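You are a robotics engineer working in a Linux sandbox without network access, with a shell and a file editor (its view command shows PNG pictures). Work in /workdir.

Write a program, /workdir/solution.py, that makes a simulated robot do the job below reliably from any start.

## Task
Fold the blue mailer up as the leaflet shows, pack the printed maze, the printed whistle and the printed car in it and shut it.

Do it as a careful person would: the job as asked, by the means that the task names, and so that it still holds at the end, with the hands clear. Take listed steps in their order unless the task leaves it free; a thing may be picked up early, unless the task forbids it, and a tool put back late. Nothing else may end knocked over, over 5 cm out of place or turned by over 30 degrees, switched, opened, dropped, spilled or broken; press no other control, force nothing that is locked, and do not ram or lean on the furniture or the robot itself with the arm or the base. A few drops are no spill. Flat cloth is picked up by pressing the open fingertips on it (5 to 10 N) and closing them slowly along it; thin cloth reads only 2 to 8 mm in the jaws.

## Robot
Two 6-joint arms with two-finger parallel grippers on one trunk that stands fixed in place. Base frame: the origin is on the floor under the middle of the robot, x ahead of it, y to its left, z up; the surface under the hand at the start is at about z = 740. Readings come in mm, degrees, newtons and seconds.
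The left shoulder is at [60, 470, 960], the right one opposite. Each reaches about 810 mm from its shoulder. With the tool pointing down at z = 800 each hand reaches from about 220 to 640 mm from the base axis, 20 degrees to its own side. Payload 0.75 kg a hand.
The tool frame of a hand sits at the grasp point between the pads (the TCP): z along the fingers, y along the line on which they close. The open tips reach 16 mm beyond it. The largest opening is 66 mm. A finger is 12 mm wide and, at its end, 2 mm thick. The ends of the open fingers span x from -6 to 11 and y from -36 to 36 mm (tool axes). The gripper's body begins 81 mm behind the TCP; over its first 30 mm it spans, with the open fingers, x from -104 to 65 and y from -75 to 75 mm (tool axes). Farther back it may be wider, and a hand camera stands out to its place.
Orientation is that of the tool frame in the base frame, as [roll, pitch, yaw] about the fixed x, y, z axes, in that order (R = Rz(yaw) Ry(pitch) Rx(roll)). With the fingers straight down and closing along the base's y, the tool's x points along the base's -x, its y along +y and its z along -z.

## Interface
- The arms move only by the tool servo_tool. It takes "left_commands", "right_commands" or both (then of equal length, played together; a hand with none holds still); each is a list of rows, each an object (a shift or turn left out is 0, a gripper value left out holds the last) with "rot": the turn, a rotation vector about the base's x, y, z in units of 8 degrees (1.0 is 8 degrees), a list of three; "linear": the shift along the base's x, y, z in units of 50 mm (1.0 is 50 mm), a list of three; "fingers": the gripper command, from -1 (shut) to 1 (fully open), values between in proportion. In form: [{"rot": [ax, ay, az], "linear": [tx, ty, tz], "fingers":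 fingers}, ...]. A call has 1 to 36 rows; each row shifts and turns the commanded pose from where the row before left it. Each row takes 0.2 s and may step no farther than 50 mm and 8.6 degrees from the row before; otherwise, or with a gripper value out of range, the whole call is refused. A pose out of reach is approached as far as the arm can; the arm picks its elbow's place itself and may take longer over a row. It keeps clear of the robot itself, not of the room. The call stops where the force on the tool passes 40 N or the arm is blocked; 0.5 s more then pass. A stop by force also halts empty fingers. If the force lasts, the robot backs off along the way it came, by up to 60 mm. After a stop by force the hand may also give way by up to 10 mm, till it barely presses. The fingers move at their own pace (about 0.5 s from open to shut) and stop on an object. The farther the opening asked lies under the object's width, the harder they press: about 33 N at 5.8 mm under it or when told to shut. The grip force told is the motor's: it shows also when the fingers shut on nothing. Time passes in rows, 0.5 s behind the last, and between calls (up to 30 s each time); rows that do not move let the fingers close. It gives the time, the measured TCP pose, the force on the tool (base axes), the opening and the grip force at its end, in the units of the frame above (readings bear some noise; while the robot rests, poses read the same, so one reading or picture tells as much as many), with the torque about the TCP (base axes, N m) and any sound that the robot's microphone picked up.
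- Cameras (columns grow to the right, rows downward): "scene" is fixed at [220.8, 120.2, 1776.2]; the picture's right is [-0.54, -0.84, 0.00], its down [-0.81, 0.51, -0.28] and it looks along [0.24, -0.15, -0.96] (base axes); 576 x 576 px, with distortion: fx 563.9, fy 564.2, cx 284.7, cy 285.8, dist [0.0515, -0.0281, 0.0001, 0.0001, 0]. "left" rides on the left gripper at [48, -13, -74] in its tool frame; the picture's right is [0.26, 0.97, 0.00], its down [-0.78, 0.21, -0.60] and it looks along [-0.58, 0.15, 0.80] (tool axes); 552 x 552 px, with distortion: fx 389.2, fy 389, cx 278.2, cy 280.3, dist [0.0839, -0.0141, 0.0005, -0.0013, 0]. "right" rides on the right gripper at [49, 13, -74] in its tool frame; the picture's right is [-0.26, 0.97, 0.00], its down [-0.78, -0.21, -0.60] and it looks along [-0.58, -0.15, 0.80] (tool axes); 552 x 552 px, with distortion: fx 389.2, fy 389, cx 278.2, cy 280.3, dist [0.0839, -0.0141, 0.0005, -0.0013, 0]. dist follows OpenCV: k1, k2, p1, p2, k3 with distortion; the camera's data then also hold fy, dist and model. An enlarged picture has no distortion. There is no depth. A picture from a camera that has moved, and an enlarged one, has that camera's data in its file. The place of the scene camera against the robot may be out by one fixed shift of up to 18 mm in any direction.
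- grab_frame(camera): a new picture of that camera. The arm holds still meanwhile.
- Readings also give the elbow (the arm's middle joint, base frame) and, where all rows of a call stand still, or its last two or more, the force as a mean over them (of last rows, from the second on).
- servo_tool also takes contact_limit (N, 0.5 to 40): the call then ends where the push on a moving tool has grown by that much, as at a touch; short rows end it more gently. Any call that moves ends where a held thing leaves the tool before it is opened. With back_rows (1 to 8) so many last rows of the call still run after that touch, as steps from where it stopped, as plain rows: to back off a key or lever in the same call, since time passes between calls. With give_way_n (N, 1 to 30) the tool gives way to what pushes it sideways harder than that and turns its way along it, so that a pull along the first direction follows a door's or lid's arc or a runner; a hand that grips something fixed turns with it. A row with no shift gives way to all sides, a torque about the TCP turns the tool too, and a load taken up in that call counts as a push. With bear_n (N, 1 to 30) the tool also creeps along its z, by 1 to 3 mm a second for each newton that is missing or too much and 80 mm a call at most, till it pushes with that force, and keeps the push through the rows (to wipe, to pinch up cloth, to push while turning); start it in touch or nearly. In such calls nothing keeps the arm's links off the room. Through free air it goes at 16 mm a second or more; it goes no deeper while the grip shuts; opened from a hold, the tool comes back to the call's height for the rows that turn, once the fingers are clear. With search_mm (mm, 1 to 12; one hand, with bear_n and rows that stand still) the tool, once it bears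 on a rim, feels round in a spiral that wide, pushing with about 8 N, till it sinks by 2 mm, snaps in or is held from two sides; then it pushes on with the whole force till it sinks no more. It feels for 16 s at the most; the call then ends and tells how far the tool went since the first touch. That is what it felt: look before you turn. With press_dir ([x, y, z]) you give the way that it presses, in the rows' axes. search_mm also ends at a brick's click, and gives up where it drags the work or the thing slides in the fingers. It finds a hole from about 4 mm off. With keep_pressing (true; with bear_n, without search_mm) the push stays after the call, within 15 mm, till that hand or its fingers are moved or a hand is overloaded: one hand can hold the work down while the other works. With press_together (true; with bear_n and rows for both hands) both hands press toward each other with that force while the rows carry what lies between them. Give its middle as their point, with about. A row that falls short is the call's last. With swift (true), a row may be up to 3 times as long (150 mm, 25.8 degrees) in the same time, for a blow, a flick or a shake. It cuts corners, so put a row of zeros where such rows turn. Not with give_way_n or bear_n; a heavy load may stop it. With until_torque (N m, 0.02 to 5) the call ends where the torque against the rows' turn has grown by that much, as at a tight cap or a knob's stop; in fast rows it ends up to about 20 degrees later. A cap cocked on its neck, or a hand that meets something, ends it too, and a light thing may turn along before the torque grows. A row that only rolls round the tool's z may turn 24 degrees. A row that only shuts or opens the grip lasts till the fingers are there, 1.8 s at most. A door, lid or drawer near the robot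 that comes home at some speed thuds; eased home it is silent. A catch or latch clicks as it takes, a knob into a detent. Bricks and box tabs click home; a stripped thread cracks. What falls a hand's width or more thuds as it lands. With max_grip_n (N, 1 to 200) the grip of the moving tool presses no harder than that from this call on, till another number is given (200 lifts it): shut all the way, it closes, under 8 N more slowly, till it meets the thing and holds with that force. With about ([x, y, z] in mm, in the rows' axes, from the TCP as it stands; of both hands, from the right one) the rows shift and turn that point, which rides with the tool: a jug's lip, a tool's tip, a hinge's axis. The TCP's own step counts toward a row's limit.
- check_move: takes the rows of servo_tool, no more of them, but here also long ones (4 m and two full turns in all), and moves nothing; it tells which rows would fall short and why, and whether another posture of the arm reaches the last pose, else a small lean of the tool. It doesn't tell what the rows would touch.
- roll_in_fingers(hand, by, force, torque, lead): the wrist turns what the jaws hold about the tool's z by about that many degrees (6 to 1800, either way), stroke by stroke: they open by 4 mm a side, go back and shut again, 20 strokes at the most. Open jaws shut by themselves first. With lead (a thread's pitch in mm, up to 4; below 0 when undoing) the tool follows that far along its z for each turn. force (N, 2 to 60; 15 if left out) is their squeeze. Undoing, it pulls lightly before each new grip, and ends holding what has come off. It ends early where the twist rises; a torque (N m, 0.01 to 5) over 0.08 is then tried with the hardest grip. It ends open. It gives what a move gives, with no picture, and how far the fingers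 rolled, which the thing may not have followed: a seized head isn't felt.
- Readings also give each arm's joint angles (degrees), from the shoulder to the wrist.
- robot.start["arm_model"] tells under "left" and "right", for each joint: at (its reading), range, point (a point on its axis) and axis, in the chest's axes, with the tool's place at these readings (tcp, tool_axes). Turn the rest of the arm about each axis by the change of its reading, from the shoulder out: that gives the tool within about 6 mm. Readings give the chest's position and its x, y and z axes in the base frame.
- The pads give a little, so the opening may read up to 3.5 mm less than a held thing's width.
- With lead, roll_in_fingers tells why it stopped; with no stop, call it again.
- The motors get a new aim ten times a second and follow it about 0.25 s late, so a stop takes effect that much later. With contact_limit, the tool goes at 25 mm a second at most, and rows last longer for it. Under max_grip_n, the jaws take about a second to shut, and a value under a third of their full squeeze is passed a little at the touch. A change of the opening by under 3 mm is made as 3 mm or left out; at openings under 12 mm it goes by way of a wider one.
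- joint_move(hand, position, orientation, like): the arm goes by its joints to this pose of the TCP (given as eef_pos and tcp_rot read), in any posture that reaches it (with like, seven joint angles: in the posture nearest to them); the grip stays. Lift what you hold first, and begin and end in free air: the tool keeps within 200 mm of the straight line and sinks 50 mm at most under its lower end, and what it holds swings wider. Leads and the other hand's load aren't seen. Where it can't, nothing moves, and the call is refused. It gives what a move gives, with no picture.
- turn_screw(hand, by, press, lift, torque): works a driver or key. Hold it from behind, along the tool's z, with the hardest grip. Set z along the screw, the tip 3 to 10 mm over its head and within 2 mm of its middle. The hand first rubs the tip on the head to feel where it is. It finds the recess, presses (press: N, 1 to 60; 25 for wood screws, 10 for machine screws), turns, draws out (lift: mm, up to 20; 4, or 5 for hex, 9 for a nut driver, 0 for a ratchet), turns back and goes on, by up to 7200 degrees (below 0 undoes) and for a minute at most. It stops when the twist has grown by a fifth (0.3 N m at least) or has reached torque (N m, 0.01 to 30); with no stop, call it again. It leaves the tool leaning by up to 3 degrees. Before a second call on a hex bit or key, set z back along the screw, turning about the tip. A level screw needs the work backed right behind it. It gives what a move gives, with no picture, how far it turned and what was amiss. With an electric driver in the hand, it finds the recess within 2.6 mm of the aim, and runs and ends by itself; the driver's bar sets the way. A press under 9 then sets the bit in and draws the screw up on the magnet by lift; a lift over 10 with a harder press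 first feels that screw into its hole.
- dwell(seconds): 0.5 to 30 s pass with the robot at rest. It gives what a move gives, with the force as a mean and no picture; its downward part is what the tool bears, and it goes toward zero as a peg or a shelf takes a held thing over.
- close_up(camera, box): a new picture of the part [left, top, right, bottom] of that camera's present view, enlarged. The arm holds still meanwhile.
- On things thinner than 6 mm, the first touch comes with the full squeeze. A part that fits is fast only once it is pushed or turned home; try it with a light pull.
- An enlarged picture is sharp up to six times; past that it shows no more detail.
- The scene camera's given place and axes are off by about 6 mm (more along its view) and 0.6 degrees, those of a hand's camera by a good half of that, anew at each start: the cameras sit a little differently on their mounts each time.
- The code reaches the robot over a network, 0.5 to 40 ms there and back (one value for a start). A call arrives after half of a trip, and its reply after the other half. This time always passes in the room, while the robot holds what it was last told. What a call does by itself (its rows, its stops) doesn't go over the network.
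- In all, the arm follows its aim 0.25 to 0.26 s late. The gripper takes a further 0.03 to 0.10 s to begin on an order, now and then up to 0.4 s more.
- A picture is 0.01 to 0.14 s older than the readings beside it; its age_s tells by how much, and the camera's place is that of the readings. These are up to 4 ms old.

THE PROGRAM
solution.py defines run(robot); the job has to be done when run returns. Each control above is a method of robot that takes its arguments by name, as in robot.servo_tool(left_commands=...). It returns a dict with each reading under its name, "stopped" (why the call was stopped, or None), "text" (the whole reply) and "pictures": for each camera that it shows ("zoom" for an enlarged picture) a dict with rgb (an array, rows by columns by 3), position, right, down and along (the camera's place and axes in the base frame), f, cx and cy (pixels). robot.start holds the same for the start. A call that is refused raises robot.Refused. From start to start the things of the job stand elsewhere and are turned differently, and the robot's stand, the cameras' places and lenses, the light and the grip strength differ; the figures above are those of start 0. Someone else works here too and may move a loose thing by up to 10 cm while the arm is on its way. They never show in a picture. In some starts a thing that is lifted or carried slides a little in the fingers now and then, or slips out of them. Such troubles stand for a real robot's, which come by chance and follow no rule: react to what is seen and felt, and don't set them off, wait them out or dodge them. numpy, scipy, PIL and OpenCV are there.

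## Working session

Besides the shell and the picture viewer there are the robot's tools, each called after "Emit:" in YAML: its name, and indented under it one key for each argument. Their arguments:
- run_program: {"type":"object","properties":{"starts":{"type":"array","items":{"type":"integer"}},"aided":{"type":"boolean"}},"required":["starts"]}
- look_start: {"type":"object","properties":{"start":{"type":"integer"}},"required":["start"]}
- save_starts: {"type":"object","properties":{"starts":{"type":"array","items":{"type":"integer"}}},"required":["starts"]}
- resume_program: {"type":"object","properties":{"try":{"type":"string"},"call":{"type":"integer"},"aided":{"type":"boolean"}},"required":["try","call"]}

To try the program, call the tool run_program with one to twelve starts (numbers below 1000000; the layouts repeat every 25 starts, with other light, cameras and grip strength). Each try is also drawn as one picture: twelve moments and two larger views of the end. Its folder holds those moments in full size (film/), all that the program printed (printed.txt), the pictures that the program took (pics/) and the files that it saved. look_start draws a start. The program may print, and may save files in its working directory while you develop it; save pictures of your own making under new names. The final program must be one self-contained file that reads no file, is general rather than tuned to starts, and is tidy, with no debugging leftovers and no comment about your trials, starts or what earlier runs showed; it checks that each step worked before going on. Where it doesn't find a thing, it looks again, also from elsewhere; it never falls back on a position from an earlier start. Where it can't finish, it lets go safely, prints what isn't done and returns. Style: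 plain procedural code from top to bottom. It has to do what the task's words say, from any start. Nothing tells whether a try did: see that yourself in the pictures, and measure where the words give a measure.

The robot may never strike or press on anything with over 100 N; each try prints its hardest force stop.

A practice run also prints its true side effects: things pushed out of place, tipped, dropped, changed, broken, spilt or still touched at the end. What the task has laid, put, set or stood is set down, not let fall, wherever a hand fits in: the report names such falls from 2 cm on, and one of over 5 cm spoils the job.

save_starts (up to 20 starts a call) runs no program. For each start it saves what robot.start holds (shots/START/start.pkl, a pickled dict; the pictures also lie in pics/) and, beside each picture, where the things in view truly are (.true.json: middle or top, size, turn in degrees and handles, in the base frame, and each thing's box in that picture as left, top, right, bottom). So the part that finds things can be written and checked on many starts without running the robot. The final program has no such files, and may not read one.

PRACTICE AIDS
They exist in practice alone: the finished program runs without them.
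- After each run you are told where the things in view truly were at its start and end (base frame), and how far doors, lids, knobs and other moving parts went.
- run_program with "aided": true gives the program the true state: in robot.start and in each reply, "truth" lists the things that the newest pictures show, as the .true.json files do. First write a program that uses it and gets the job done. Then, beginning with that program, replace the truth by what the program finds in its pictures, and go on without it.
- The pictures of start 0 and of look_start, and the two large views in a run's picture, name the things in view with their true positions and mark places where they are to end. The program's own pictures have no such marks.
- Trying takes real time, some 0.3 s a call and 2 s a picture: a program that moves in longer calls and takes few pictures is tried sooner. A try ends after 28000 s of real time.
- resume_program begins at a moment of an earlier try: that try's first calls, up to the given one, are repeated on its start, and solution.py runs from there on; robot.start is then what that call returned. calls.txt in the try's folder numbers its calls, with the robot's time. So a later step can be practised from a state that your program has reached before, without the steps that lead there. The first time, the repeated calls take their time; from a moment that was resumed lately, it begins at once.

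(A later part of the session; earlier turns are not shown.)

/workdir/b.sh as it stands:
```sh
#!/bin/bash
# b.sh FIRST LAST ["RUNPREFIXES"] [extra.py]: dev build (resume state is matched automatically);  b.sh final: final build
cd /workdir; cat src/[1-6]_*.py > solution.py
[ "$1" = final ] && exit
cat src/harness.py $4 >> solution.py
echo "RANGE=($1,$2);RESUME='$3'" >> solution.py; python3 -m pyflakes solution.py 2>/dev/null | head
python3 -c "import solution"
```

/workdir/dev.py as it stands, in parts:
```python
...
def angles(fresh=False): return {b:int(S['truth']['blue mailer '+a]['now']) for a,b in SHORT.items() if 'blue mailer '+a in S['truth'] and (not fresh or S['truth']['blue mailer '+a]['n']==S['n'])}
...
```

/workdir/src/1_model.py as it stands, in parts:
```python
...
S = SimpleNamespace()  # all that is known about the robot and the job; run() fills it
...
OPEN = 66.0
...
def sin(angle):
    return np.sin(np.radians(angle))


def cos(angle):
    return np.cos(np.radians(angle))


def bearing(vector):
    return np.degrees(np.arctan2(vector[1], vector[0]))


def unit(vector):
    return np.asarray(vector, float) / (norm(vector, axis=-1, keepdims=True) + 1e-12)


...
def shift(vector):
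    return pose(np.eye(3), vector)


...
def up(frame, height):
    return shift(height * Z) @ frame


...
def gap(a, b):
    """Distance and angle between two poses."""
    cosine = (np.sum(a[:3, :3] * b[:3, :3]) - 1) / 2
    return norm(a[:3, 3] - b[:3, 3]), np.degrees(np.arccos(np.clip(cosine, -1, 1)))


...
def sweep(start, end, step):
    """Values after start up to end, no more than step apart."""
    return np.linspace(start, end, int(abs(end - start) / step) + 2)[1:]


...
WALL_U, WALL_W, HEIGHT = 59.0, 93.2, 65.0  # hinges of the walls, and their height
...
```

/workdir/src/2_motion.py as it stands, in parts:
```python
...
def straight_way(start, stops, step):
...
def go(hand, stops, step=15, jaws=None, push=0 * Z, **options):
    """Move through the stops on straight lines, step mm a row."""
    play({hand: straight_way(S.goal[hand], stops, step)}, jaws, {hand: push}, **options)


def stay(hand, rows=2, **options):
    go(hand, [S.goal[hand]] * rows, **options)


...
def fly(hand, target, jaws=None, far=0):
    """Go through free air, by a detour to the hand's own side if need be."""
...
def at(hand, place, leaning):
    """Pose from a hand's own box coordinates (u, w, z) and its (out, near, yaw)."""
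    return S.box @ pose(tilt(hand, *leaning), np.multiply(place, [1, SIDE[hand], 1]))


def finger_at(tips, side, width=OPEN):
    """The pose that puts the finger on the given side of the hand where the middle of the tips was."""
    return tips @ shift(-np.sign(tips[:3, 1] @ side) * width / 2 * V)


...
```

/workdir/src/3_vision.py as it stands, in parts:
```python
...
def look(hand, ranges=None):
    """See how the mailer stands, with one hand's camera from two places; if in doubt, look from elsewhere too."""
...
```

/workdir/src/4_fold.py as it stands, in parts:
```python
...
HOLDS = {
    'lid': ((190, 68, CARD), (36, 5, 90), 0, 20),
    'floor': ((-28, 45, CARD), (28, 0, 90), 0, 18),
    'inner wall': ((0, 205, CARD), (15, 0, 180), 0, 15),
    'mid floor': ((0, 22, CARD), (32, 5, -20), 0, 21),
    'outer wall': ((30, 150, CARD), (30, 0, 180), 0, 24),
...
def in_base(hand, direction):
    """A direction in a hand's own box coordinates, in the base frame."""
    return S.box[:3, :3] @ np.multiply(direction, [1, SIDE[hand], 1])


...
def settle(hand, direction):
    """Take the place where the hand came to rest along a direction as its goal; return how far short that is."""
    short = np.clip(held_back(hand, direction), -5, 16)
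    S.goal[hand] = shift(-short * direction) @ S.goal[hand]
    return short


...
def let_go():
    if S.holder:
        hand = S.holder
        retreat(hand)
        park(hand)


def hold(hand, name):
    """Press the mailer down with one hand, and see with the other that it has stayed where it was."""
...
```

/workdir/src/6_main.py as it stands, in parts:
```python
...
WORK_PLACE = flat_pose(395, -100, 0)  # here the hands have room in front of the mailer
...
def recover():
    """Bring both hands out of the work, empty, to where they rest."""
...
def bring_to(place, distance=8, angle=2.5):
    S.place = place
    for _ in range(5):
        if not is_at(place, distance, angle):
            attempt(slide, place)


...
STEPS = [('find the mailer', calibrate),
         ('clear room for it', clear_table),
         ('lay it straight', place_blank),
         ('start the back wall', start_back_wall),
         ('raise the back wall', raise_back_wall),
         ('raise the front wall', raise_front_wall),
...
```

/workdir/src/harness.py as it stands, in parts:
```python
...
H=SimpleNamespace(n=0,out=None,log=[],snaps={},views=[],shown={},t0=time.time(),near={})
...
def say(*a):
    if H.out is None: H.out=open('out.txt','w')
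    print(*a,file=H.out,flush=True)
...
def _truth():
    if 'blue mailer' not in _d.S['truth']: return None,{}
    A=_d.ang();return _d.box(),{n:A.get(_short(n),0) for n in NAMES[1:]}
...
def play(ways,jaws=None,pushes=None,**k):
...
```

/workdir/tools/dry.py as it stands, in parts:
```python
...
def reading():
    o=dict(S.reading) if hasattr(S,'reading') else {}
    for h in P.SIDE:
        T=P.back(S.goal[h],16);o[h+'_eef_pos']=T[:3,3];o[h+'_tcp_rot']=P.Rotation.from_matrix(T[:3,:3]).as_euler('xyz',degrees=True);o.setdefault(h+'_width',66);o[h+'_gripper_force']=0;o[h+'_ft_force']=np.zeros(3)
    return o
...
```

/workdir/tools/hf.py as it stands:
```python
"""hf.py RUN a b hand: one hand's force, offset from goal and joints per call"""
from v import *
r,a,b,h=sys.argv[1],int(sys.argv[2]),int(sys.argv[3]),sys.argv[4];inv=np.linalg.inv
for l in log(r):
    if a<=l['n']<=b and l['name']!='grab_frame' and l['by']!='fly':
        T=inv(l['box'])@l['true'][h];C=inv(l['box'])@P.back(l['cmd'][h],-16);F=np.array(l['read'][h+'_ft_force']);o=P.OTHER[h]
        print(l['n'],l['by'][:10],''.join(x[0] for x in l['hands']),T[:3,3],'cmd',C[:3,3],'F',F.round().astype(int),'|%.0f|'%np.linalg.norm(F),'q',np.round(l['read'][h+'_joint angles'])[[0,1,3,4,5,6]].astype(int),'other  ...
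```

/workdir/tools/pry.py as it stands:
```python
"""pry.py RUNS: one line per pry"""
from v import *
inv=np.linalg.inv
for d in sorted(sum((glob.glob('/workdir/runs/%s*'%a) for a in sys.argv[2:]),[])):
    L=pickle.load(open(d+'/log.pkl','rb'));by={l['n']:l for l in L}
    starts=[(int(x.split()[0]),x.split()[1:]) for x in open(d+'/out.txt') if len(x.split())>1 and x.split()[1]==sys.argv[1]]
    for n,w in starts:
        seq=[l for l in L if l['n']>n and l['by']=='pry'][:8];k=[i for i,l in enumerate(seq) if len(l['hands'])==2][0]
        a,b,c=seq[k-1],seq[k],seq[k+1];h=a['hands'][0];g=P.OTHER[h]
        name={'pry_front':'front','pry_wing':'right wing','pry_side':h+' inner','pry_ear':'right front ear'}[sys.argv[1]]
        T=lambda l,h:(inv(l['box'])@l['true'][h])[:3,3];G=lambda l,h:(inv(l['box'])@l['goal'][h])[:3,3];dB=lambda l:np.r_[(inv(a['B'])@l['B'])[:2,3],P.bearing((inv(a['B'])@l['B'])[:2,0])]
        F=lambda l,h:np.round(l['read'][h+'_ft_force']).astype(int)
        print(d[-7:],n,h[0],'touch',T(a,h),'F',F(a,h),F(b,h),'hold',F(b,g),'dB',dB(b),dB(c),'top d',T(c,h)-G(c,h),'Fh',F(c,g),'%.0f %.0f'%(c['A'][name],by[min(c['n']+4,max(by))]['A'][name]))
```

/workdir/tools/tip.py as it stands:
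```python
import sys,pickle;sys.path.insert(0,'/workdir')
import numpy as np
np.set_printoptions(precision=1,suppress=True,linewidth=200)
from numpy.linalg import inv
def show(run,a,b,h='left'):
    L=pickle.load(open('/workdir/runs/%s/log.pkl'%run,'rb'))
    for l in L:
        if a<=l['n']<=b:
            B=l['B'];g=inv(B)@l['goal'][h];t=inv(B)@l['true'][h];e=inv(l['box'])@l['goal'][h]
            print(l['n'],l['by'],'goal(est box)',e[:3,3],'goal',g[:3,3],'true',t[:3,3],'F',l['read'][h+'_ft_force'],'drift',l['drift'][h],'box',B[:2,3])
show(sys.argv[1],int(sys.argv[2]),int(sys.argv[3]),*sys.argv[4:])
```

```bash
cd /workdir && python3 tools/hf.py 082,15 201 250 left; echo; python3 tools/tip.py 082_start15 214 221 right; python3 tools/pry.py pry_front 080 082 | cut -c1-230
```

```text
202 retreat l [  2.9 204.1  83.3] cmd [  3.8 198.3 114.1] F [ 1 -1 -5] |5| q [42 30 91 16 49 34] other F [-5 -4 -2]
205 hold l [ 3.9 20.1 84.2] cmd [ 1.7 17.5 98.2] F [-8 10  1] |13| q [  53   48   63   24   41 -120] other F [ 2  0 -3]
206 bear_down l [ 2.2 19.6 14.1] cmd [ 4.4 15.1 29.3] F [-6  8  4] |11| q [  53   55   64   29   34 -126] other F [ 4  2 -2]
207 bear_down l [ 2.9 18.4  6.5] cmd [ 4.7 15.1 19.3] F [-2  4  4] |7| q [  53   56   64   30   33 -127] other F [ 3  2 -1]
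208 bear_down l [ 2.4 19.5  3. ] cmd [-2.9 25.9 -5.1] F [ 5 -6 11] |14| q [  53   56   64   29   33 -127] other F [ 2  2 -2]
209 bear l [ 2.4 19.5  2.8] cmd [ -6.7  31.3 -17.3] F [ 3 -4 18] |19| q [  53   56   65   29   32 -128] other F [ 2  1 -1]
210 bear l [ 2.4 19.6  2.7] cmd [-11.9  38.8 -32. ] F [ 10 -14  21] |28| q [  53   56   65   29   32 -128] other F [ 4  2 -1]
216 pry r [ 3.6 19.7  2.7] cmd [-10.6  38.5 -32. ] F [  8 -10  22] |26| q [  53   56   65   29   32 -128] other F [0 1 3]
217 pry r [ 3.7 19.8  2.7] cmd [-10.6  38.5 -32. ] F [  7 -11  21] |25| q [  53   56   65   29   32 -128] other F [-4 -7 13]
218 pry r [ 3.7 19.9  2.6] cmd [-10.6  38.5 -32. ] F [  7 -10  21] |24| q [  53   56   65   29   32 -128] other F [ 0 -5 21]
219 pry lr [ 3.1 20.1  2.7] cmd [-29.9  32.1 -35.7] F [13 -7 20] |25| q [  53   56   65   29   32 -128] other F [-19  -9  12]
220 pry r [ 3.6 19.7  5.7] cmd [-29.9  32.1 -35.7] F [-1  0  1] |1| q [  53   55   65   29   32 -128] other F [ 0  0 -1]
221 retreat r [ 3.5 19.7  5.3] cmd [ 9.6 14.9 27.6] F [0 0 1] |1| q [  53   55   65   29   32 -128] other F [-2 -1 -6]
223 jump  [ 3.3 20.   5.2] cmd [ 9.6 14.9 27.6] F [-1  1  0] |2| q [  53   55   65   29   32 -128] other F [-2 -1  0]
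224 retreat l [ 0.2 21.  83.7] cmd [  6.   12.9 130.4] F [ 0 -1 -5] |5| q [  53   47   65   24   40 -120] other F [-3  0  0]
226 jump  [-39.  441.5 187.7] cmd [-41.1 439.2 199.8] F [-2  1  0] |2| q [ 23  -2 116   2  66  24] other F [0 0 0]
233 hold l [ 0.6 22.5 84. ] cmd [ 1.6 17.5 97.9] F [-7 10  1] |12| q [  53   46   68   24   39 -119] other F [ 4  1 -3]
234 bear_down l [ 0.7 21.1 15.5] cmd [ 4.3 15.2 29. ] F [-6  9  3] |11| q [  54   53   68   28   32 -124] other F [ 4  0 -1]
235 bear_down l [ 0.2 21.1  4.8] cmd [ 4.5 15.1 18.9] F [-5  8  3] |10| q [  54   54   68   29   31 -124] other F [ 3  0 -2]
236 bear_down l [-0.2 21.2  3.3] cmd [-2.9 26.1 -5.1] F [ 0  3 14] |15| q [  54   54   68   28   31 -125] other F [ 3  1 -1]
237 bear l [-0.2 21.3  3.1] cmd [ -6.5  31.6 -16.9] F [-5  8 19] |21| q [  54   54   68   28   31 -125] other F [ 3  1 -2]
238 bear l [-0.3 21.4  2.9] cmd [-11.6  39.2 -31.4] F [ 4 -3 26] |26| q [  54   54   68   28   31 -125] other F [ 3  2 -2]
244 pry r [-2.  20.4  2.8] cmd [-13.4  38.1 -31.4] F [ 1 -1 25] |25| q [  54   54   68   28   31 -125] other F [0 1 2]
245 pry r [-1.9 20.4  2.8] cmd [-13.4  38.1 -31.4] F [ 1 -1 25] |25| q [  54   54   68   28   31 -125] other F [-5 -6 13]
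246 pry r [-1.9 20.4  2.8] cmd [-13.4  38.1 -31.4] F [ 1 -2 25] |25| q [  54   54   68   28   31 -125] other F [-4 -7 20]
247 pry lr [-2.  20.7  2.6] cmd [-32.7  32.2 -35. ] F [ 9 -2 23] |25| q [  54   54   68   28   31 -126] other F [-18  -8  13]
248 pry r [-1.5 20.7  3.5] cmd [-32.7  32.2 -35. ] F [-1  2  3] |4| q [  54   54   68   28   31 -126] other F [-1 -1  0]
249 retreat r [-1.3 20.3  4. ] cmd [ 4.3 15.9 24.9] F [-1  0  2] |2| q [  54   54   68   28   31 -126] other F [ 0 -2 -6]

214 hand_view goal(est box) [   4.2 -154.4  174.5] goal [   8.7 -154.9  174.5] true [   8.8 -153.6  175.4] F [0.1, -0.8, -5.0] drift [ 1. -1. -1. -1. -1.  1.] box [ 393.9 -100.1]
215 fly goal(est box) [-99.2 -22.5  49. ] goal [-96.9 -23.8  49. ] true [-96.9 -23.   48.8] F [-4.5, -5.1, 2.6] drift [ 1.  1. -1. -1. -1.  1.] box [ 393.8 -100.1]
216 pry goal(est box) [-98.2 -22.5  12. ] goal [-96.  -23.8  12. ] true [-97.1 -24.   10.3] F [0.2, 1.1, 3.3] drift [-0.6  1.   0.8  1.  -1.  -1. ] box [ 393.8 -100. ]
217 pry goal(est box) [-98.2 -22.5   4. ] goal [-95.9 -24.    4. ] true [-97.6 -24.9   5.1] F [-4.3, -7.1, 12.8] drift [-0.6  1.   0.5  1.  -1.  -1. ] box [393.8 -99.9]
218 pry goal(est box) [-98.2 -22.5   4. ] goal [-95.9 -24.    4. ] true [-97.5 -24.8   5. ] F [-0.5, -4.8, 20.8] drift [-0.6  1.   0.5  1.  -1.  -1. ] box [393.8 -99.8]
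219 pry goal(est box) [-89.2 -22.5   5. ] goal [-86.5 -24.4   5. ] true [-89.4 -23.4   5. ] F [-19.4, -9.3, 11.6] drift [-1.  1. -1.  1.  1. -1.] box [393.3 -99.3]
220 pry goal(est box) [-73.1 -22.5  47.2] goal [-72.5 -24.8  47.2] true [-90.2 -23.5   5.6] F [0.2, -0.5, -0.8] drift [-1. -1. -1. -1.  1. -1.] box [395.  -96.9]
221 retreat goal(est box) [-99.2 -22.5  49. ] goal [-99.  -24.4  49. ] true [-99.6 -23.4  50.3] F [-1.7, -1.3, -5.5] drift [ 1. -1. -1. -1.  1.  1.] box [395.3 -96.9]
start13 204 r touch [-99.9 -25.4   4.6] F [-4 -3 16] [-20 -11  13] hold [ 9 -1 25] dB [-0.3  0.1  0. ] [0.6 1.8 0.6] top d [-17.4  -1.  -41.7] Fh [-2  3  1] 0 0
start13 233 r touch [-99.6 -26.1   4.7] F [-2 -6 20] [-19 -10  11] hold [ 15 -10  24] dB [-0.4  0.   0.2] [0.4 0.8 0.5] top d [-17.9   0.4 -41.9] Fh [ 2 -2  4] 0 0
start13 261 r touch [-100.4  -24.5    4.5] F [-3 -4 21] [-17  -8   6] hold [15 -9 24] dB [0. 0. 0.] [1.2 0.4 0.7] top d [-3.  -1.6 -1.9] Fh [15 -7 25] 38 18
start14 212 r touch [-99.8 -24.8   4.6] F [ 0 -4 20] [-19  -8  10] hold [12 -5 22] dB [-0.3  0.4  0.1] [0.4 0.7 0.4] top d [-2.9 -2.  -1.9] Fh [12 -4 23] 38 19
start15 193 r touch [-100.1  -21.9    4.6] F [ 0 -2 18] [-17  -7  10] hold [ 18 -13  24] dB [0. 0. 0.] [0.2 0.1 0.1] top d [-5.   0.5 -1.4] Fh [ 19 -15  24] 38 19
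start16 193 r touch [-99.5 -27.1   4.1] F [-2 -7 18] [-20 -12  10] hold [14 -9 22] dB [-0.2  0.2 -0.1] [0.9 1.1 0.7] top d [-3.7 -3.1 -2. ] Fh [12 -7 25] 38 19
start17 212 r touch [-101.9  -23.9    4.5] F [ 1 -1 17] [-18  -8   5] hold [ 16 -10  27] dB [0. 0. 0.] [0.2 0.2 0.2] top d [-3.1 -0.4  0.6] Fh [16 -8 27] 40 20
start19 213 r touch [-99.8 -21.4   4.7] F [-4 -5 22] [-18 -10  10] hold [ 7  0 26] dB [-0. -0. -0.] [0.7 0.  0.3] top d [-3.7  0.2 -2.6] Fh [ 9 -1 24] 37 19
start20 212 r touch [-98.3 -24.4   6.7] F [-2 -4 25] [-15  -8   8] hold [ 9 -1 23] dB [-0.1  0.3  0.1] [1.5 1.2 1.1] top d [-2.6 -1.7 -2.5] Fh [ 9 -1 23] 37 19
start21 205 r touch [-96.6 -24.1   4.8] F [ 1 -3 20] [-23 -11  14] hold [10 -6 24] dB [-0.1  0.1  0.1] [2.3 3.2 1.9] top d [-17.5  -0.5 -41.8] Fh [-2  1  0] 0 0
start21 234 r touch [-99.5 -24.2   4.9] F [-4 -7 23] [-17  -6  13] hold [ 8 -1 22] dB [0. 0. 0.] [2.1 0.9 1.3] top d [-5.9 -2.  -5.4] Fh [10 -2 24] 35 17
start22 212 r touch [-100.   -23.4    4.7] F [-4 -7 22] [-20 -11  11] hold [ 18 -14  22] dB [0. 0. 0.] [0.4 2.  1.1] top d [-17.6   0.5 -41.6] Fh [-1  0  1] 0 0
start22 241 r touch [-100.3  -24.4    4.7] F [-2 -4 20] [-20 -11  11] hold [ 17 -11  23] dB [0. 0. 0.] [0.5 0.1 0.2] top d [-3.6 -1.5 -2. ] Fh [14 -9 24] 38 19
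start23 250 r touch [-99.9 -24.    4.7] F [-2 -5 23] [-20  -7   7] hold [10 -2 24] dB [ 0. -0. -0.] [1.2 0.3 0.8] top d [-4.6 -1.2 -3.3] Fh [10 -2 24] 37 18
start24 205 r touch [-99.4 -24.4   5.8] F [-4 -5 28] [-18 -10  10] hold [10 -4 24] dB [-0.1  0.1 -0.1] [0.8 0.3 0.4] top d [-3.1 -1.7 -2.4] Fh [11 -4 25] 38 18
start11 203 r touch [-100.5  -22.7    4.9] F [ 0 -1 16] [-17  -9   8] hold [ 16 -12  21] dB [-0.2  0.2 -0. ] [0.9 0.5 0.8] top d [-6.3 -1.9 -6. ] Fh [ 14 -10  21] 34 16
start14 222 r touch [-97.5 -21.3   4.9] F [-3 -5 16] [-22 -11  11] hold [10 -3 20] dB [-0.   0.2  0. ] [1.6 0.8 0.8] top d [-3.5  1.1 -2.9] Fh [11 -4 21] 38 19
start15 201 r touch [-99.8 -23.3   5. ] F [ 0 -5 21] [-19  -9  12] hold [13 -7 20] dB [-0.5  0.5  0. ] [1.1 2.9 1.5] top d [-17.7   1.  -41.6] Fh [-1  0  1] 0 0
start15 230 r touch [-100.7  -25.5    4.8] F [-4 -7 20] [-18  -8  13] hold [ 9 -2 23] dB [-0.1  0.   0. ] [1.3 0.4 0.4] top d [-18.7  -0.9 -41.9] Fh [-1  2  3] 0 0
start15 258 r touch [-99.6 -24.5   4.7] F [-5 -5 15] [-20 -10  11] hold [ 17 -12  22] dB [0.  0.1 0. ] [2.4 1.  1.1] top d [-17.4   0.1 -41.1] Fh [-1  0  3] 0 0
start15 286 r touch [-99.3 -24.8   5. ] F [-3 -5 18] [-23 -13  14] hold [ 8  1 22] dB [-0.5  0.2 -0. ] [0.9 0.7 0.4] top d [-18.5  -0.7 -42. ] Fh [0 2 4] 0 0
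start15 314 r touch [-99.1 -23.7   4.7] F [-5 -8 18] [-21 -10  11] hold [14 -8 22] dB [-0.4  0.   0. ] [2.5 0.9 1.8] top d [-13.6   0.3 -27. ] Fh [-1  1  4] -0 0
start15 361 r touch [-100.2  -24.7    5. ] F [-3 -6 17] [-19 -10  12] hold [12 -7 21] dB [-0.  0. -0.] [1.8 1.  1. ] top d [-17.7  -1.2 -41.5] Fh [1 0 4] 0 0
start15 389 r touch [-99.9 -24.4   4.8] F [-3 -7 21] [6 4 2] hold [-5  5  2] dB [-0.4  0.   0.1] [-0.1  0.7  0.2] top d [-1.1 -1.4 -1.6] Fh [ 2 -2 22] 0 36
start15 416 r touch [-99.3 -24.4   4.9] F [-2 -5 25] [-21 -11  13] hold [ 17 -12  23] dB [-0.3  0.1 -0. ] [0.9 0.2 0.5] top d [-4.8 -1.3 -3.8] Fh [ 17 -11  22] 36 18
start17 222 r touch [-97.7 -25.1   4.5] F [-3 -5 13] [-19  -9   6] hold [ 9 -1 22] dB [-0.4  0.3 -0. ] [3.  2.8 2. ] top d [-15.4  -0.6 -32.9] Fh [0 2 1] 0 0
start17 251 r touch [-98.9 -24.5   4.5] F [ 0 -4 24] [-21 -11  10] hold [ 9 -1 20] dB [-0.3  0.3  0.1] [2.7 0.8 1.7] top d [10.6 -6.4 -0.8] Fh [ 7  2 24] 0 0
start17 297 r touch [-99.2 -26.5   4.6] F [-5 -6 19] [-22 -11  13] hold [10 -4 21] dB [ 0.1 -0.   0. ] [2.8 0.9 1. ] top d [-16.8  -2.9 -41.9] Fh [1 0 3] 0 0
start17 325 r touch [-98.8 -24.8   4.6] F [ 0 -4 24] [-21 -11  10] hold [11 -6 21] dB [-0. -0. -0.] [2.  0.8 1.1] top d [-3.7 -2.9 -3.7] Fh [11 -3 24] 37 18
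start18 296 r touch [-98.1 -23.7   5.5] F [-1 -3 20] [-22  -9  10] hold [11 -4 21] dB [-0.6  0.3 -0. ] [3.  1.3 1.4] top d [-17.5  -1.4 -42.2] Fh [-1  2  3] 0 0
start18 325 r touch [-99.  -23.6   5.5] F [-4 -3 20] [-20 -11  10] hold [12 -6 21] dB [-0.   0.4  0. ] [3.3 1.  1.1] top d [-17.5  -2.1 -41.9] Fh [ 2 -1  2] 0 0
start18 353 r touch [-96.7 -24.2   5.5] F [ 0 -3 18] [-20  -9  14] hold [ 7  2 22] dB [0.  0.1 0. ] [2.5 1.1 1.5] top d [-4.5 -3.9 -5.7] Fh [ 8  2 23] 35 17
start19 223 r touch [-99.3 -25.2   4.5] F [-2 -2 20] [-18 -10   9] hold [11 -5 23] dB [0.  0.1 0. ] [0.8 0.6 0.6] top d [-2.9 -3.4 -1.3] Fh [11 -4 23] 38 19
start20 222 r touch [-98.7 -24.7   6. ] F [-2 -4 16] [-19 -11  10] hold [ 18 -13  23] dB [0.  0.2 0. ] [0.3 0.5 0.2] top d [-3.6 -1.8 -1.7] Fh [ 17 -13  21] 38 19
start21 220 r touch [-100.7  -21.6    5.6] F [-5 -8 28] [-17  -8  10] hold [ 8 -1 22] dB [-0.   0.3  0. ] [1.5 0.7 1.2] top d [-5.8 -0.2 -6.3] Fh [10 -4 22] 34 16
start22 222 r touch [-99.6 -26.1   4.7] F [-4 -7 15] [-19 -10   7] hold [11 -3 20] dB [-0.7  0.4 -0.1] [0.7 0.7 0.4] top d [-4.6 -3.2 -2.9] Fh [10 -4 22] 37 18
start23 241 r touch [-100.7  -23.6    4.8] F [-2 -6 26] [-21 -11  12] hold [14 -9 22] dB [-0.5  0.1  0. ] [1.4 2.4 1. ] top d [-18.   -0.8 -41.8] Fh [-1  1  1] 0 0
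start23 270 r touch [-99.8 -25.7   4.7] F [-2 -4 21] [-19 -10   8] hold [15 -9 23] dB [-0.1  0.   0.1] [1.4 0.3 1.1] top d [-5.1 -2.7 -5.9] Fh [14 -7 23] 35 17
_start3 203 r touch [-98.  -25.    3.8] F [-1 -3 20] [-19  -9  11] hold [12 -5 24] dB [0. 0. 0.] [1.4 2.7 1.8] top d [-10.1   0.3 -17.5] Fh [-3  4  2] 0 0
_start3 232 r touch [-99.8 -25.1   4.1] F [-2 -3 20] [-19 -10   8] hold [ 9 -3 21] dB [-0.2  0.   0.1] [2.8 1.3 1.2] top d [-14.9   0.4 -32.5] Fh [-2  4  2] 1 1
_start3 260 r touch [-99.3 -23.3   3.8] F [ 0  0 16] [-20 -11  11] hold [13 -7 20] dB [-0.2  0.3 -0. ] [1.3 0.9 0.5] top d [-18.2  -0.2 -41.2] Fh [1 1 3] 2 1
_start3 288 r touch [-99.8 -24.1   3.8] F [-1 -3 22] [-22 -10  14] hold [11 -3 21] dB [-0.5  0.3  0.1] [1.6 1.  1.4] top d [-5.1 -2.3 -4.4] Fh [10 -2 21] 36 18
_start5 191 r touch [-99.1 -22.6   4.5] F [-2 -4 15] [-19 -10  10] hold [13 -8 23] dB [0. 0. 0.] [1.8 0.5 1.1] top d [-16.6   0.7 -41.6] Fh [-2  2  0] 0 0
_start5 220 r touch [-99.6 -24.1   4.5] F [-2 -5 24] [-20  -9   9] hold [ 9 -2 23] dB [-0.1  0.2  0. ] [1.5 0.8 1. ] top d [-3.3 -2.  -3.1] Fh [11 -2 23] 37 19
```

```bash
cd /workdir && cat > exp/x1.py <<'E'
def _pry(hand, hinge, outward, length, leaning, top, force, counter, first):
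    outward, root = in_base(hand, outward), at(hand, hinge, leaning)
    def edge(radius, angle=0, height=0):
        return finger_at(shift(radius * (cos(angle) * outward + sin(angle) * Z) + height * Z) @ root, outward)
    def toward_hinge(tips):
        return force * unit(root[:3, 3] - finger_at(tips, -outward)[:3, 3])
    fly(hand, edge(length + 8, 0, 45), OPEN)
    go(hand, [edge(length + 7, 0, 8)], 12)
    go(hand, [edge(length + 7)], 3)
    stay(hand, push=-5 * Z)
    root, length = up(root, settle(hand, -Z)), length - 2
    holder, weight = S.holder, S.push[S.holder]
    H.B0=_truth()[0]
    play({hand: straight_way(S.goal[hand], [edge(length)] * 3, 2), holder: [S.goal[holder]]},
         pushes={hand: lambda tips: -force * outward * np.clip(1 - gap(tips, edge(length))[0] / 8, 0, first) - Z,
                 holder: weight + counter * outward})
    H.B1=_truth()[0];H.F1=np.round(S.reading[holder+'_ft_force'])
    rising = np.r_[sweep(0, 4, 0.6), sweep(4, top, 5.5)]
    go(hand, [edge(length, angle) for angle in rising], 9, push=toward_hinge)
    H.B2=_truth()[0];H.F2=np.round(S.reading[holder+'_ft_force']);H.a=_truth()[1]['front']
    play({hand: [edge(length + 3, top)], holder: [S.goal[holder]]}, pushes={holder: weight})
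    go(hand, [edge(length + 17, top), edge(length + 30, top, 30)], 8)
def _dB(a,b): T=inv(a)@b;return np.r_[T[:2,3],bearing(T[:2,0])]
def _x():
    for rep in range(REPS):
      for force,counter,press in COMBO:
        HOLDS['mid floor']=HOLDS['mid floor'][:3]+(press,)
        bring_to(WORK_PLACE,10,3)
        try:
            let_go();hold('left','mid floor')
            _pry('right', (-WALL_U, 22, 0), -U, HEIGHT, (15, 7, 90), 15, force,counter,.7)
            say('R',force,counter,press,'angle %.0f'%H.a,_dB(H.B0,H.B1),_dB(H.B1,H.B2),H.F1,H.F2,'set %.1f'%_truth()[1]['front'])
        except Setback as e:
            say('R',force,counter,press,'STOP',str(e)[:30],_dB(H.B0,_truth()[0]));recover();look('right')
        S.angles['front']=0
STEPS[5]=('x',_x)
REPS=4;COMBO=[(10,5.5,21),(8,5.5,21),(8,7.5,21),(6,5.5,21),(10,8.5,21),(8,7,24)]
E
./b.sh 5 6 "082" exp/x1.py
```

```text
(no output)
```

Emit:
resume_program:
  try: "082_start15"
  call: 201
  aided: true

```text
start 15: the program ran to its end; ended at 1597 s after 583 calls; force stops 3, the hardest at 40 N; side effects: order box is still touched; picture: runs/085_start15/film.png
truly, at the start (base frame, mm): blue mailer middle [304.0, -137.0, 741.0], turned -89.0 degrees; printed maze middle [382.0, 263.0, 748.0], turned -157.0 degrees; blue mailer inside top [308.0, -137.0, 743.0], turned -89.0 degrees; printed whistle middle [569.0, 77.0, 748.0], turned -37.0 degrees; printed car middle [356.0, 168.0, 749.0], turned -134.0 degrees; blue mailer back wall middle [395.0, -136.0, 741.0], turned to -0.0 degrees (shut 90.0, open 0.0); blue mailer lid middle [485.0, -134.0, 741.0], turned to -0.0 degrees (shut 90.0, open 0.0); blue mailer left back ear middle [392.0, -20.0, 741.0], turned to 0.0 degrees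 (shut 90.0, open 0.0); blue mailer left lid wing middle [484.0, -28.0, 741.0], turned to 0.0 degrees (shut 90.0, open 0.0); blue mailer right back ear middle [396.0, -252.0, 741.0], turned to 0.0 degrees (shut 90.0, open 0.0); blue mailer right lid wing middle [487.0, -241.0, 741.0], turned to 0.0 degrees (shut 90.0, open 0.0); blue mailer left outer wall middle [302.0, -11.0, 741.0], turned to -0.0 degrees (shut 90.0, open 0.0); blue mailer tuck flap middle [571.0, -133.0, 741.0], turned to -0.0 degrees (shut 90.0, open 0.0); blue mailer right outer wall middle [306.0, -263.0, 741.0], turned to -0.0 degrees (shut 90.0, open 0.0); blue mailer left wall top middle [301.0, 25.0, 741.0], turned to 0.0 degrees (shut 90.0, open 0.0); blue mailer front wall middle [213.0, -139.0, 741.0], turned to 0.0 degrees (shut 90.0, open 0.0)
truly, at the end (base frame, mm): blue mailer middle [395.0, -98.0, 741.0], turned -90.0 degrees; printed maze middle [528.0, 269.0, 748.0], turned -155.0 degrees; blue mailer inside top [399.0, -98.0, 743.0], turned -90.0 degrees; printed whistle middle [545.0, 350.0, 748.0], turned 8.0 degrees; printed car middle [451.0, 350.0, 749.0], turned -153.0 degrees; blue mailer back wall middle [460.0, -97.0, 774.0], turned to 80.4 degrees (shut 90.0, open 0.0); blue mailer front wall middle [304.0, -98.0, 742.0], turned to 0.1 degrees (shut 90.0, open 0.0); blue mailer left outer wall middle [395.0, 28.0, 742.0], turned to 0.7 degrees (shut 90.0, open 0.0); blue mailer left back ear middle [463.0, 19.0, 772.0], turned to -9.0 degrees (shut 90.0, open 0.0); blue mailer right front ear middle [306.0, -214.0, 742.0], turned to 0.3 degrees (shut 90.0, open 0.0); blue mailer left front ear middle [304.0, 18.0, 742.0], turned to 0.6 degrees (shut 90.0, open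 0.0); blue mailer left wall top middle [394.0, 64.0, 742.0], turned to 0.3 degrees (shut 90.0, open 0.0); blue mailer lid middle [474.0, -97.0, 862.0], turned to 0.3 degrees (shut 90.0, open 0.0); blue mailer left lid wing middle [474.0, 9.0, 863.0], turned to 0.2 degrees (shut 90.0, open 0.0); blue mailer right outer wall middle [396.0, -224.0, 742.0], turned to 0.2 degrees (shut 90.0, open 0.0); blue mailer right back ear middle [464.0, -213.0, 772.0], turned to -9.0 degrees (shut 90.0, open 0.0)
truly, parts that move: blue mailer back wall turns from 90 (shut) to 0 (open) degrees: -0 at the start, -0.1 to 139.5 on the way, 80.4 at the end; blue mailer lid turns from 90 (shut) to 0 (open) degrees: -0 at the start, -1.4 to 8 on the way, 0.3 at the end; blue mailer left back ear turns from 90 (shut) to 0 (open) degrees: 0 at the start, -22 to 0.2 on the way, -9 at the end; blue mailer left lid wing turns from 90 (shut) to 0 (open) degrees: 0 at the start, 0 to 0.4 on the way, 0.2 at the end; blue mailer right back ear turns from 90 (shut) to 0 (open) degrees: 0 at the start, -22 to 0 on the way, -9 at the end; blue mailer right lid wing turns from 90 (shut) to 0 (open) degrees: 0 at the start, 0 to 57.2 on the way, 23.1 at the end; blue mailer left outer wall turns from 90 (shut) to 0 (open) degrees: -0 at the start, -0.1 to 0.8 on the way, 0.7 at the end; blue mailer tuck flap turns from 90 (shut) to 0 (open) degrees: -0 at the start, -0 to 0.2 on the way, 0.1 at the end
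ok
```

```bash
cd /workdir && grep "^R" runs/085_start15/out.txt | sort -s -k2,4; sed -n 20,32p runs/082_start15/out.txt | cut -c1-200
```

```text
R 10 5.5 21 STOP stopped in row 3 (left hand):  [0.3 2.6 1. ]
R 10 5.5 21 angle 9 [-0.1 -0.  -0.1] [2.1 0.8 1.2] [ 16. -11.  23.] [15. -7. 23.] set 0.0
R 10 5.5 21 angle 9 [-0.4  0.3 -0.1] [1.3 0.5 0.7] [ 7.  0. 23.] [ 9.  0. 24.] set 0.0
R 10 5.5 21 angle 9 [-0.2  0.1 -0. ] [1.3 0.9 0.9] [15. -8. 23.] [14. -7. 23.] set 0.0
R 10 8.5 21 angle 9 [-0.2  0.1 -0. ] [ 0.6 -0.1  0.4] [16. -4. 24.] [17. -4. 23.] set 0.0
R 10 8.5 21 angle 10 [-0.2  0.   0.1] [0.4 0.  0.1] [19. -7. 23.] [20. -5. 23.] set 0.0
R 10 8.5 21 angle 8 [-1.6  0.3  0.2] [1.4 0.2 0.7] [12.  2. 25.] [13.  2. 24.] set 0.0
R 10 8.5 21 STOP stopped in row 6 (right hand): [-2.1  0.3  0. ]
R 6 5.5 21 angle 11 [-0.4  0.1  0.1] [0.2 0.1 0.1] [ 9. -2. 21.] [10. -2. 21.] set 0.0
R 6 5.5 21 angle 12 [-0.5  0.3  0. ] [-0.1  0.2  0. ] [ 9. -2. 23.] [10. -4. 22.] set 0.2
R 6 5.5 21 angle 10 [-1.   0.9 -0. ] [0.1 0.1 0. ] [ 18. -13.  23.] [ 17. -12.  22.] set 0.0
R 6 5.5 21 angle 8 [-0.2  0.   0. ] [ 0.5 -0.1  0.3] [14. -6. 24.] [13. -5. 25.] set 0.0
R 8 5.5 21 angle 11 [-0.1  0.   0. ] [0.4 0.3 0.3] [13. -7. 24.] [13. -7. 22.] set 0.0
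R 8 5.5 21 angle 10 [-0.  0. -0.] [0.9 0.5 0.6] [12. -4. 22.] [11. -4. 22.] set 0.0
R 8 5.5 21 angle 10 [-0.3  0.   0. ] [0.5 0.1 0.2] [12. -5. 25.] [12. -6. 23.] set 0.0
R 8 5.5 21 angle 8 [-0.1  0.   0. ] [0.2 0.  0.1] [14. -5. 25.] [14. -7. 24.] set 0.0
R 8 7 24 angle 8 [ 0.   0.3 -0. ] [0.4 0.1 0.2] [16. -8. 24.] [16. -8. 25.] set 0.0
R 8 7 24 angle 11 [-0.5  0.1  0.1] [0.3 0.1 0.1] [14. -3. 26.] [14. -4. 24.] set 0.1
R 8 7 24 angle 10 [-0.7  0.2  0. ] [0.1 0.2 0.2] [13. -3. 26.] [13. -4. 27.] set 0.0
R 8 7 24 angle 11 [-0.3 -0.  -0.1] [0.3 0.3 0.3] [16. -7. 26.] [17. -8. 26.] set 0.1
R 8 7.5 21 angle 10 [-1.  0.  0.] [0.1 0.6 0.3] [14. -5. 21.] [14. -4. 21.] set 0.0
R 8 7.5 21 STOP stopped in row 4 (left hand):  [-0.4  0.8  0.3]
R 8 7.5 21 angle 8 [-2.5  1.   0.2] [ 0.6 -0.1  0.2] [ 6.  6. 25.] [ 8.  5. 24.] set 0.0
R 8 7.5 21 angle 8 [-0.9 -0.  -0. ] [0.5 0.2 0.2] [13. -2. 24.] [13. -1. 24.] set 0.0
   136 see 0.90 301,-102,-0.3 e1,-2,0.6 wingR=29
136 lift_lid
   149 see 0.96 301,-101,-0.3 e2,0,0.7
   159 see 0.87 305,-98,2.8 e1,-1,0.5 back=45
159 drag
   180 see 0.95 398,-99,0.4 e3,1,0.5 back=40
== step 4 call 180 t 362 real 232
180 fold_back
   192 see 0.94 399,-99,0.3 e2,1,0.5
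   201 see 0.88 397,-101,-0.3 e3,-0,0.5 back=86 earBL=-10 earBR=-10 wingR=31(22)
== step 5 call 201 t 429 real 270
201 pry_front
   214 see 0.87 396,-100,-0.2 e2,-0,0.6 wingR=27(22)
```

```bash
cd /workdir && for d in runs/082_*; do echo -n "${d: -7} "; grep " see \|LOST" $d/out.txt | tail -1 | cut -c1-220; done; sed -n '/^def track/,$p' src/3_vision.py
```

```text
start11    615 see 0.81 393,-13,-0.2 e3,5,0.2 lid=97(92) tuck=81(88) outerL=86(90) topL=79(86) innerL=98(93) wingR=75(98)
start14    651 see 0.80 398,-18,-0.1 e0,2,1.1 back=90 lid=95(91) tuck=115(88) topL=80(87) innerL=98(92) earFR=83(90) wingR=74(97)
start15    858 see 0.85 395,-11,-0.7 e2,4,0.5 back=90 lid=92 tuck=85(88) topL=82(88) innerL=98(92) wingL=32(99) wingR=76(100)
start17    753 see 0.84 393,-10,-0.8 e5,1,0.1 back=89(91) lid=96(91) tuck=81(88) outerL=86(90) topL=80(91) innerL=98(88) wingR=75(98)
start18    792 see 0.88 392,-17,-1.7 e5,6,0.2 back=90 lid=99(91) tuck=88 wingL=105(95) earFR=83(90)
start19    687 see 0.77 396,-14,0.2 e-0,-1,-0.7 lid=96(92) tuck=80(88) topL=82(89) innerL=98(90) wingL=45(95)
start20    686 see 0.78 393,-16,0.6 e-2,-4,-0.6 back=90 lid=99(91) tuck=82(88) topL=78(87) innerL=97(92) wingL=28(97) topR=82(92) innerR=98(88) wingR=78(94)
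start21    654 LOST 0.00 397,-16,-1.0 e20,-290,-6.9 earBL=93(90)
start22    643 see 0.75 396,-13,0.3 e0,3,0.6 lid=96(92) tuck=80(88) topL=80(87) innerL=98(92)
start23    694 see 0.77 393,-12,0.0 e5,4,0.3 back=90 lid=94(91) tuck=81(88) topL=81(89) innerL=98(90) wingL=40(95) earFR=83(90) wingR=76(95)
_start3    745 see 0.78 395,-15,-0.2 e-3,3,0.2 back=90 lid=95(91) tuck=81(88) topL=81(87) innerL=98(92) earFR=83(90) wingR=76(97)
_start5    672 see 0.73 395,-15,0.2 e7,3,0.8 back=89(91) lid=96(91) tuck=88 topL=81(89) innerL=98(90) wingL=30(97) wingR=78(97)
def track(views, ranges):
    """Update the box pose and the fold angles. ranges: panels that may have moved much, and between which angles."""
    moved = [n for name in ranges for n in carried_by(name)]
    steady = [name for name in NAMES if name not in moved]
    for searches in ([(12, 4, 3)], [(120, 32, 8), (9, 4, 3)]):
        box, angles = S.box, dict(S.angles)
        for search in searches:
            box = search_place(views, box, angles, steady, *search)
        for name, (low, high) in ranges.items():
            angles[name] = search_angle(views, box, angles, name, low, high)
        box, angles = refine(views, box, angles)
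        share, expected = fit_quality(views, box, angles)
        if share > 0.6 and expected > 30:
            S.box, S.angles = box, angles
            return True
    return False


def view_pose(hand, target, leaning, distance):
    """The hand pose from which its camera sees the target above the fingers."""
    rotation = tilt(hand, *leaning)
    sight = apply(S.mount[hand], distance * unit([0, -0.22, 1]))
    return pose(rotation, target - rotation @ sight)


WATCH = [(10, 0, 225), (35, 10, 200), (20, 20, 150), (60, 5, 85), (35, 5, 90), (70, 10, 140), (45, 20, 45), (15, 25, 0)]


def information(hand, tips, states, other_arm):
    """What a picture from this pose would tell about the small changes between the first state and the others."""
    view = SimpleNamespace(**{**vars(S.bare_view[hand]), 'camera': tips @ S.mount[hand]})
    edges = visible_edges(view, states[0])
    free = (sample(view.robot, edges.pixels, 1) == 0) & (cKDTree(project(view, other_arm)).query(edges.pixels)[0] > 20)
    slopes = np.array([edge_errors(view, edges, place_points(frames, edges.owner, edges.local)) * free
                       for frames in states[1:]])
    return slopes @ slopes.T


def choose_views(hand, names, distance):
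    """The two hand poses that best show where the mailer is and how far the named panels are folded."""
    frames, tree, other = panel_frames(S.box, S.angles), obstacles(hand), OTHER[hand]
    states = [frames] + [panel_frames(S.box @ flat_pose(*change, 0), S.angles) for change in (U, V, Z / 2)] + [
        panel_frames(S.box, {**S.angles, name: S.angles[name] + 2}) for name in names]
    other_arm = arm_cloud(other, S.goal[other], opening(other))[::4]
    middle = apply(S.box, [0, 30 * SIDE[hand], 30])
    targets = [middle] + [(middle + 3 * apply(frames[NAMES.index(name)], np.r_[PANELS[name][3].mean(0), 0])) / 4
                          for name in names[:2]]
    options = []
    for target in targets:
        for leaning in WATCH:
            for aside in (0, 40, 80, 130):
                tips = view_pose(hand, target + aside * SIDE[hand] * V, leaning, distance)
                if reachable(hand, tips, 6) and clearance(hand, tips, OPEN, tree) > 28:
                    options.append((tips, leaning, information(hand, tips, states, other_arm)))
                    break
    known = np.eye(len(states) - 1) / 10
    pairs = [(np.trace(inv(known + a[2] + b[2])) * (1 + gap(a[0], b[0])[1] / 200), a[0], b[0])
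             for a in options for b in options if a[1] < b[1]]
    if not pairs:
        raise Setback('no view of the mailer')
    return sorted(min(pairs, key=lambda pair: pair[0])[1:], key=lambda tips: gap(S.goal[hand], tips)[1])


def look(hand, ranges=None):
    """See how the mailer stands, with one hand's camera from two places; if in doubt, look from elsewhere too."""
    views = []
    for distance in (300, 400):
        for tips in choose_views(hand, list(ranges or {}), distance):
            fly_out(hand, tips, OPEN)
            views.append(hand_view(hand))
        if track(views, ranges or {}):
            return
    raise Setback('the mailer is not where it was')


# ---------------------------------------------------------------- calibration on the flat blank

FINGER_LINES = np.array([[(8.5, 1.1, -0.1), (14.5, 14.4, -30.1)], [(6.1, -0.1, -1.6), (-4.9, 0.1, -2.5)],
                         [(-0.5, -0.25, -0.3), (-11.1, 2.7, -30.3)]])  # the outline of a finger near its tip
FINGER_INWARD = np.array([(-1, 0, 0), (0, 1, -1), (1, 1, 0)])
CALIBRATION_VIEWS = [((0, 0, 180), 330), ((25, -15, 235), 250), ((45, 5, 170), 240), ((15, 15, 120), 330),
                     ((50, 0, 90), 260), ((30, 30, 45), 330), ((35, 15, 10), 260), ((10, 20, -10), 240)]


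def find_blank():
    """Find the flat blank in the scene picture; failing that, from above with the hands too."""
    views = [scene_view()]
    for hand in (None, 'right', 'left'):
        if hand:
            jump(hand, view_pose(hand, np.array([340, 40 * SIDE[hand] - 60, TABLE]), (10, 0, 200), 480))
            views.append(hand_view(hand))
            jump(hand, rest_pose(hand))
        for view in views:
            for yaw in (0, -40, 40):
                box = search_place([view], flat_pose(310, -100, yaw), S.angles, NAMES, 180, 24, 9)
                box = search_place([view], box, S.angles, NAMES, 9, 4, 3)
                fit = locate_camera(view, box)
                if fit and fit.share > 0.75 and fit.count > 150:
                    return box
    raise GiveUp('the flat mailer was not found')


def locate_camera(view, box):
    """The camera's pose in the frame of the flat blank and its weight, or None if too little of the blank shows."""
    given, frames = view.camera, panel_frames(box, S.angles)
    x = np.zeros(6)
    for reach in (14, 8, 5, 3):
        edges = measured_edges(view, frames, reach)
        result = least_squares(lambda x: np.r_[
            soften(edge_errors(view, edges, edges.points, given @ small_pose(x)), reach / 4), x[:3] / 25, x[3:] / 6], x)
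        x = result.x
        view.camera = given @ small_pose(x)
    share, expected = fit_quality([view], box, S.angles)
    found, view.camera = view.camera, given
    if share < 0.6 or expected < 40:
        return None
    spread = inv(result.jac.T @ result.jac) + np.diag([0.5] * 3 + [0.07] * 3) ** 2
    return SimpleNamespace(camera=inv(box) @ found, weight=np.linalg.cholesky(inv(spread)).T,
                           share=share, count=len(edges.points))


def finger_edges(views, mount):
    """Points on the outline of the open fingers, and where the pictures show them."""
    view, colour = views[0], np.mean([abs(view.rgb[..., 2] - view.rgb[..., 0]) for view in views], 0)
    shares = np.linspace(0.15, 0.85, 8)[:, None, None]
    points = (FINGER_LINES[:, 0] + shares * (FINGER_LINES[:, 1] - FINGER_LINES[:, 0])).reshape(-1, 3) + OPEN / 2 * V
    points, along, inward = (np.r_[rows, rows * [1, -1, 1]] for rows in (
        points, np.tile(FINGER_LINES[:, 1] - FINGER_LINES[:, 0], (8, 1)), np.tile(FINGER_INWARD, (8, 1))))
    pixels = project(view, points, mount)
    normals = unit((project(view, points + along / 100, mount) - pixels)[:, ::-1] * [1, -1])
    normals *= np.sign(((project(view, points + inward / 10, mount) - pixels) * normals).sum(1))[:, None]
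    pixels, fall = locate_edges(colour, pixels, normals, 14)
    return SimpleNamespace(points=points, pixels=pixels, normals=normals, weight=1.0 * (fall > 8))


def solve_calibration(sightings):
    """Joint offsets, joint slack, camera mounts and the blank's pose that explain all sightings together."""
    spread = np.r_[np.tile([3] * 6 + [0.03, 0.03, 0.08, 0.08, 0.08, 0.25] + [3.5, 3.5, 5, 0.4, 0.4, 0.4], 2), 20, 20, 3]
    given, box, fingers = S.given_mount, S.box, {}

    def errors(x):
        rows = [x / spread]
        to_box = inv(box @ flat_pose(*x[36:], 0))
        for hand, values in zip(SIDE, x[:36].reshape(2, 18)):
            mount = given[hand] @ small_pose(values[12:])
            for view, fit in sightings[hand]:
                error = inv(fit.camera) @ to_box @ forward(hand, view.q + values[:6] - values[6:12] * view.drift) @ mount
                rows.append(soften(fit.weight @ np.r_[error[:3, 3], turn_vector(error[:3, :3])], 3))
            if fingers:
                rows.append(soften(edge_errors(sightings[hand][0][0], fingers[hand], fingers[hand].points, mount), 2) / 3)
        return np.concatenate(rows)

    x = np.zeros(len(spread))
    for _ in range(3):
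        x = least_squares(errors, x, x_scale=spread, max_nfev=25).x
        misfit = np.mean(abs(errors(x)[len(x):]))
        for hand, values in zip(SIDE, x[:36].reshape(2, 18)):
            S.offsets[hand], S.slack[hand], S.mount[hand] = values[:6], values[6:12], given[hand] @ small_pose(values[12:])
            fingers[hand] = finger_edges([view for view, _ in sightings[hand]], S.mount[hand])
    S.box = box @ flat_pose(*x[36:], 0)
    return misfit


def sight_blank(hand, leaning, distance):
    """One calibration picture, from as near to the wanted place as the arm gets."""
    middle, tree = apply(S.box, 50 * U), obstacles(hand)
    for aside, ahead in sorted(((aside, ahead) for aside in range(40, 200, 20) for ahead in (0, 40, 80)), key=sum):
        tips = view_pose(hand, middle + [ahead, aside * SIDE[hand], 0], leaning, distance)
        if reachable(hand, tips, 8) and clearance(hand, tips, OPEN, tree) >= 40:
            fly(hand, tips, OPEN)
            view = hand_view(hand)
            box = search_place([view], S.box, S.angles, NAMES, 60, 12, 6)
            fit = locate_camera(view, box)
            return [(view, fit)] if fit else []
    return []


def calibrate():
    """The arms' readings are degrees off; find by how much from pictures of the blank, whose shape is known."""
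    for wanted in (7, 6, 5, 5):
        S.box, sightings = find_blank(), {}
        for hand in SIDE:
            sightings[hand] = [sighting for view in CALIBRATION_VIEWS for sighting in sight_blank(hand, *view)]
            park(hand)
        fewest = min(len(found) for found in sightings.values())
        if fewest >= 3 and is_at(find_blank(), 10, 3):
            misfit = solve_calibration(sightings)
            for hand, found in sightings.items():
                S.goal[hand], view = true_pose(hand), found[0][0]
                S.bare_view[hand] = SimpleNamespace(lens=view.lens, dist=view.dist,
                                                    robot=np.min([view.robot for view, _ in found], 0))
            if fewest >= wanted and misfit < 1.2:
                return
    raise GiveUp('the arms could not be calibrated')
```

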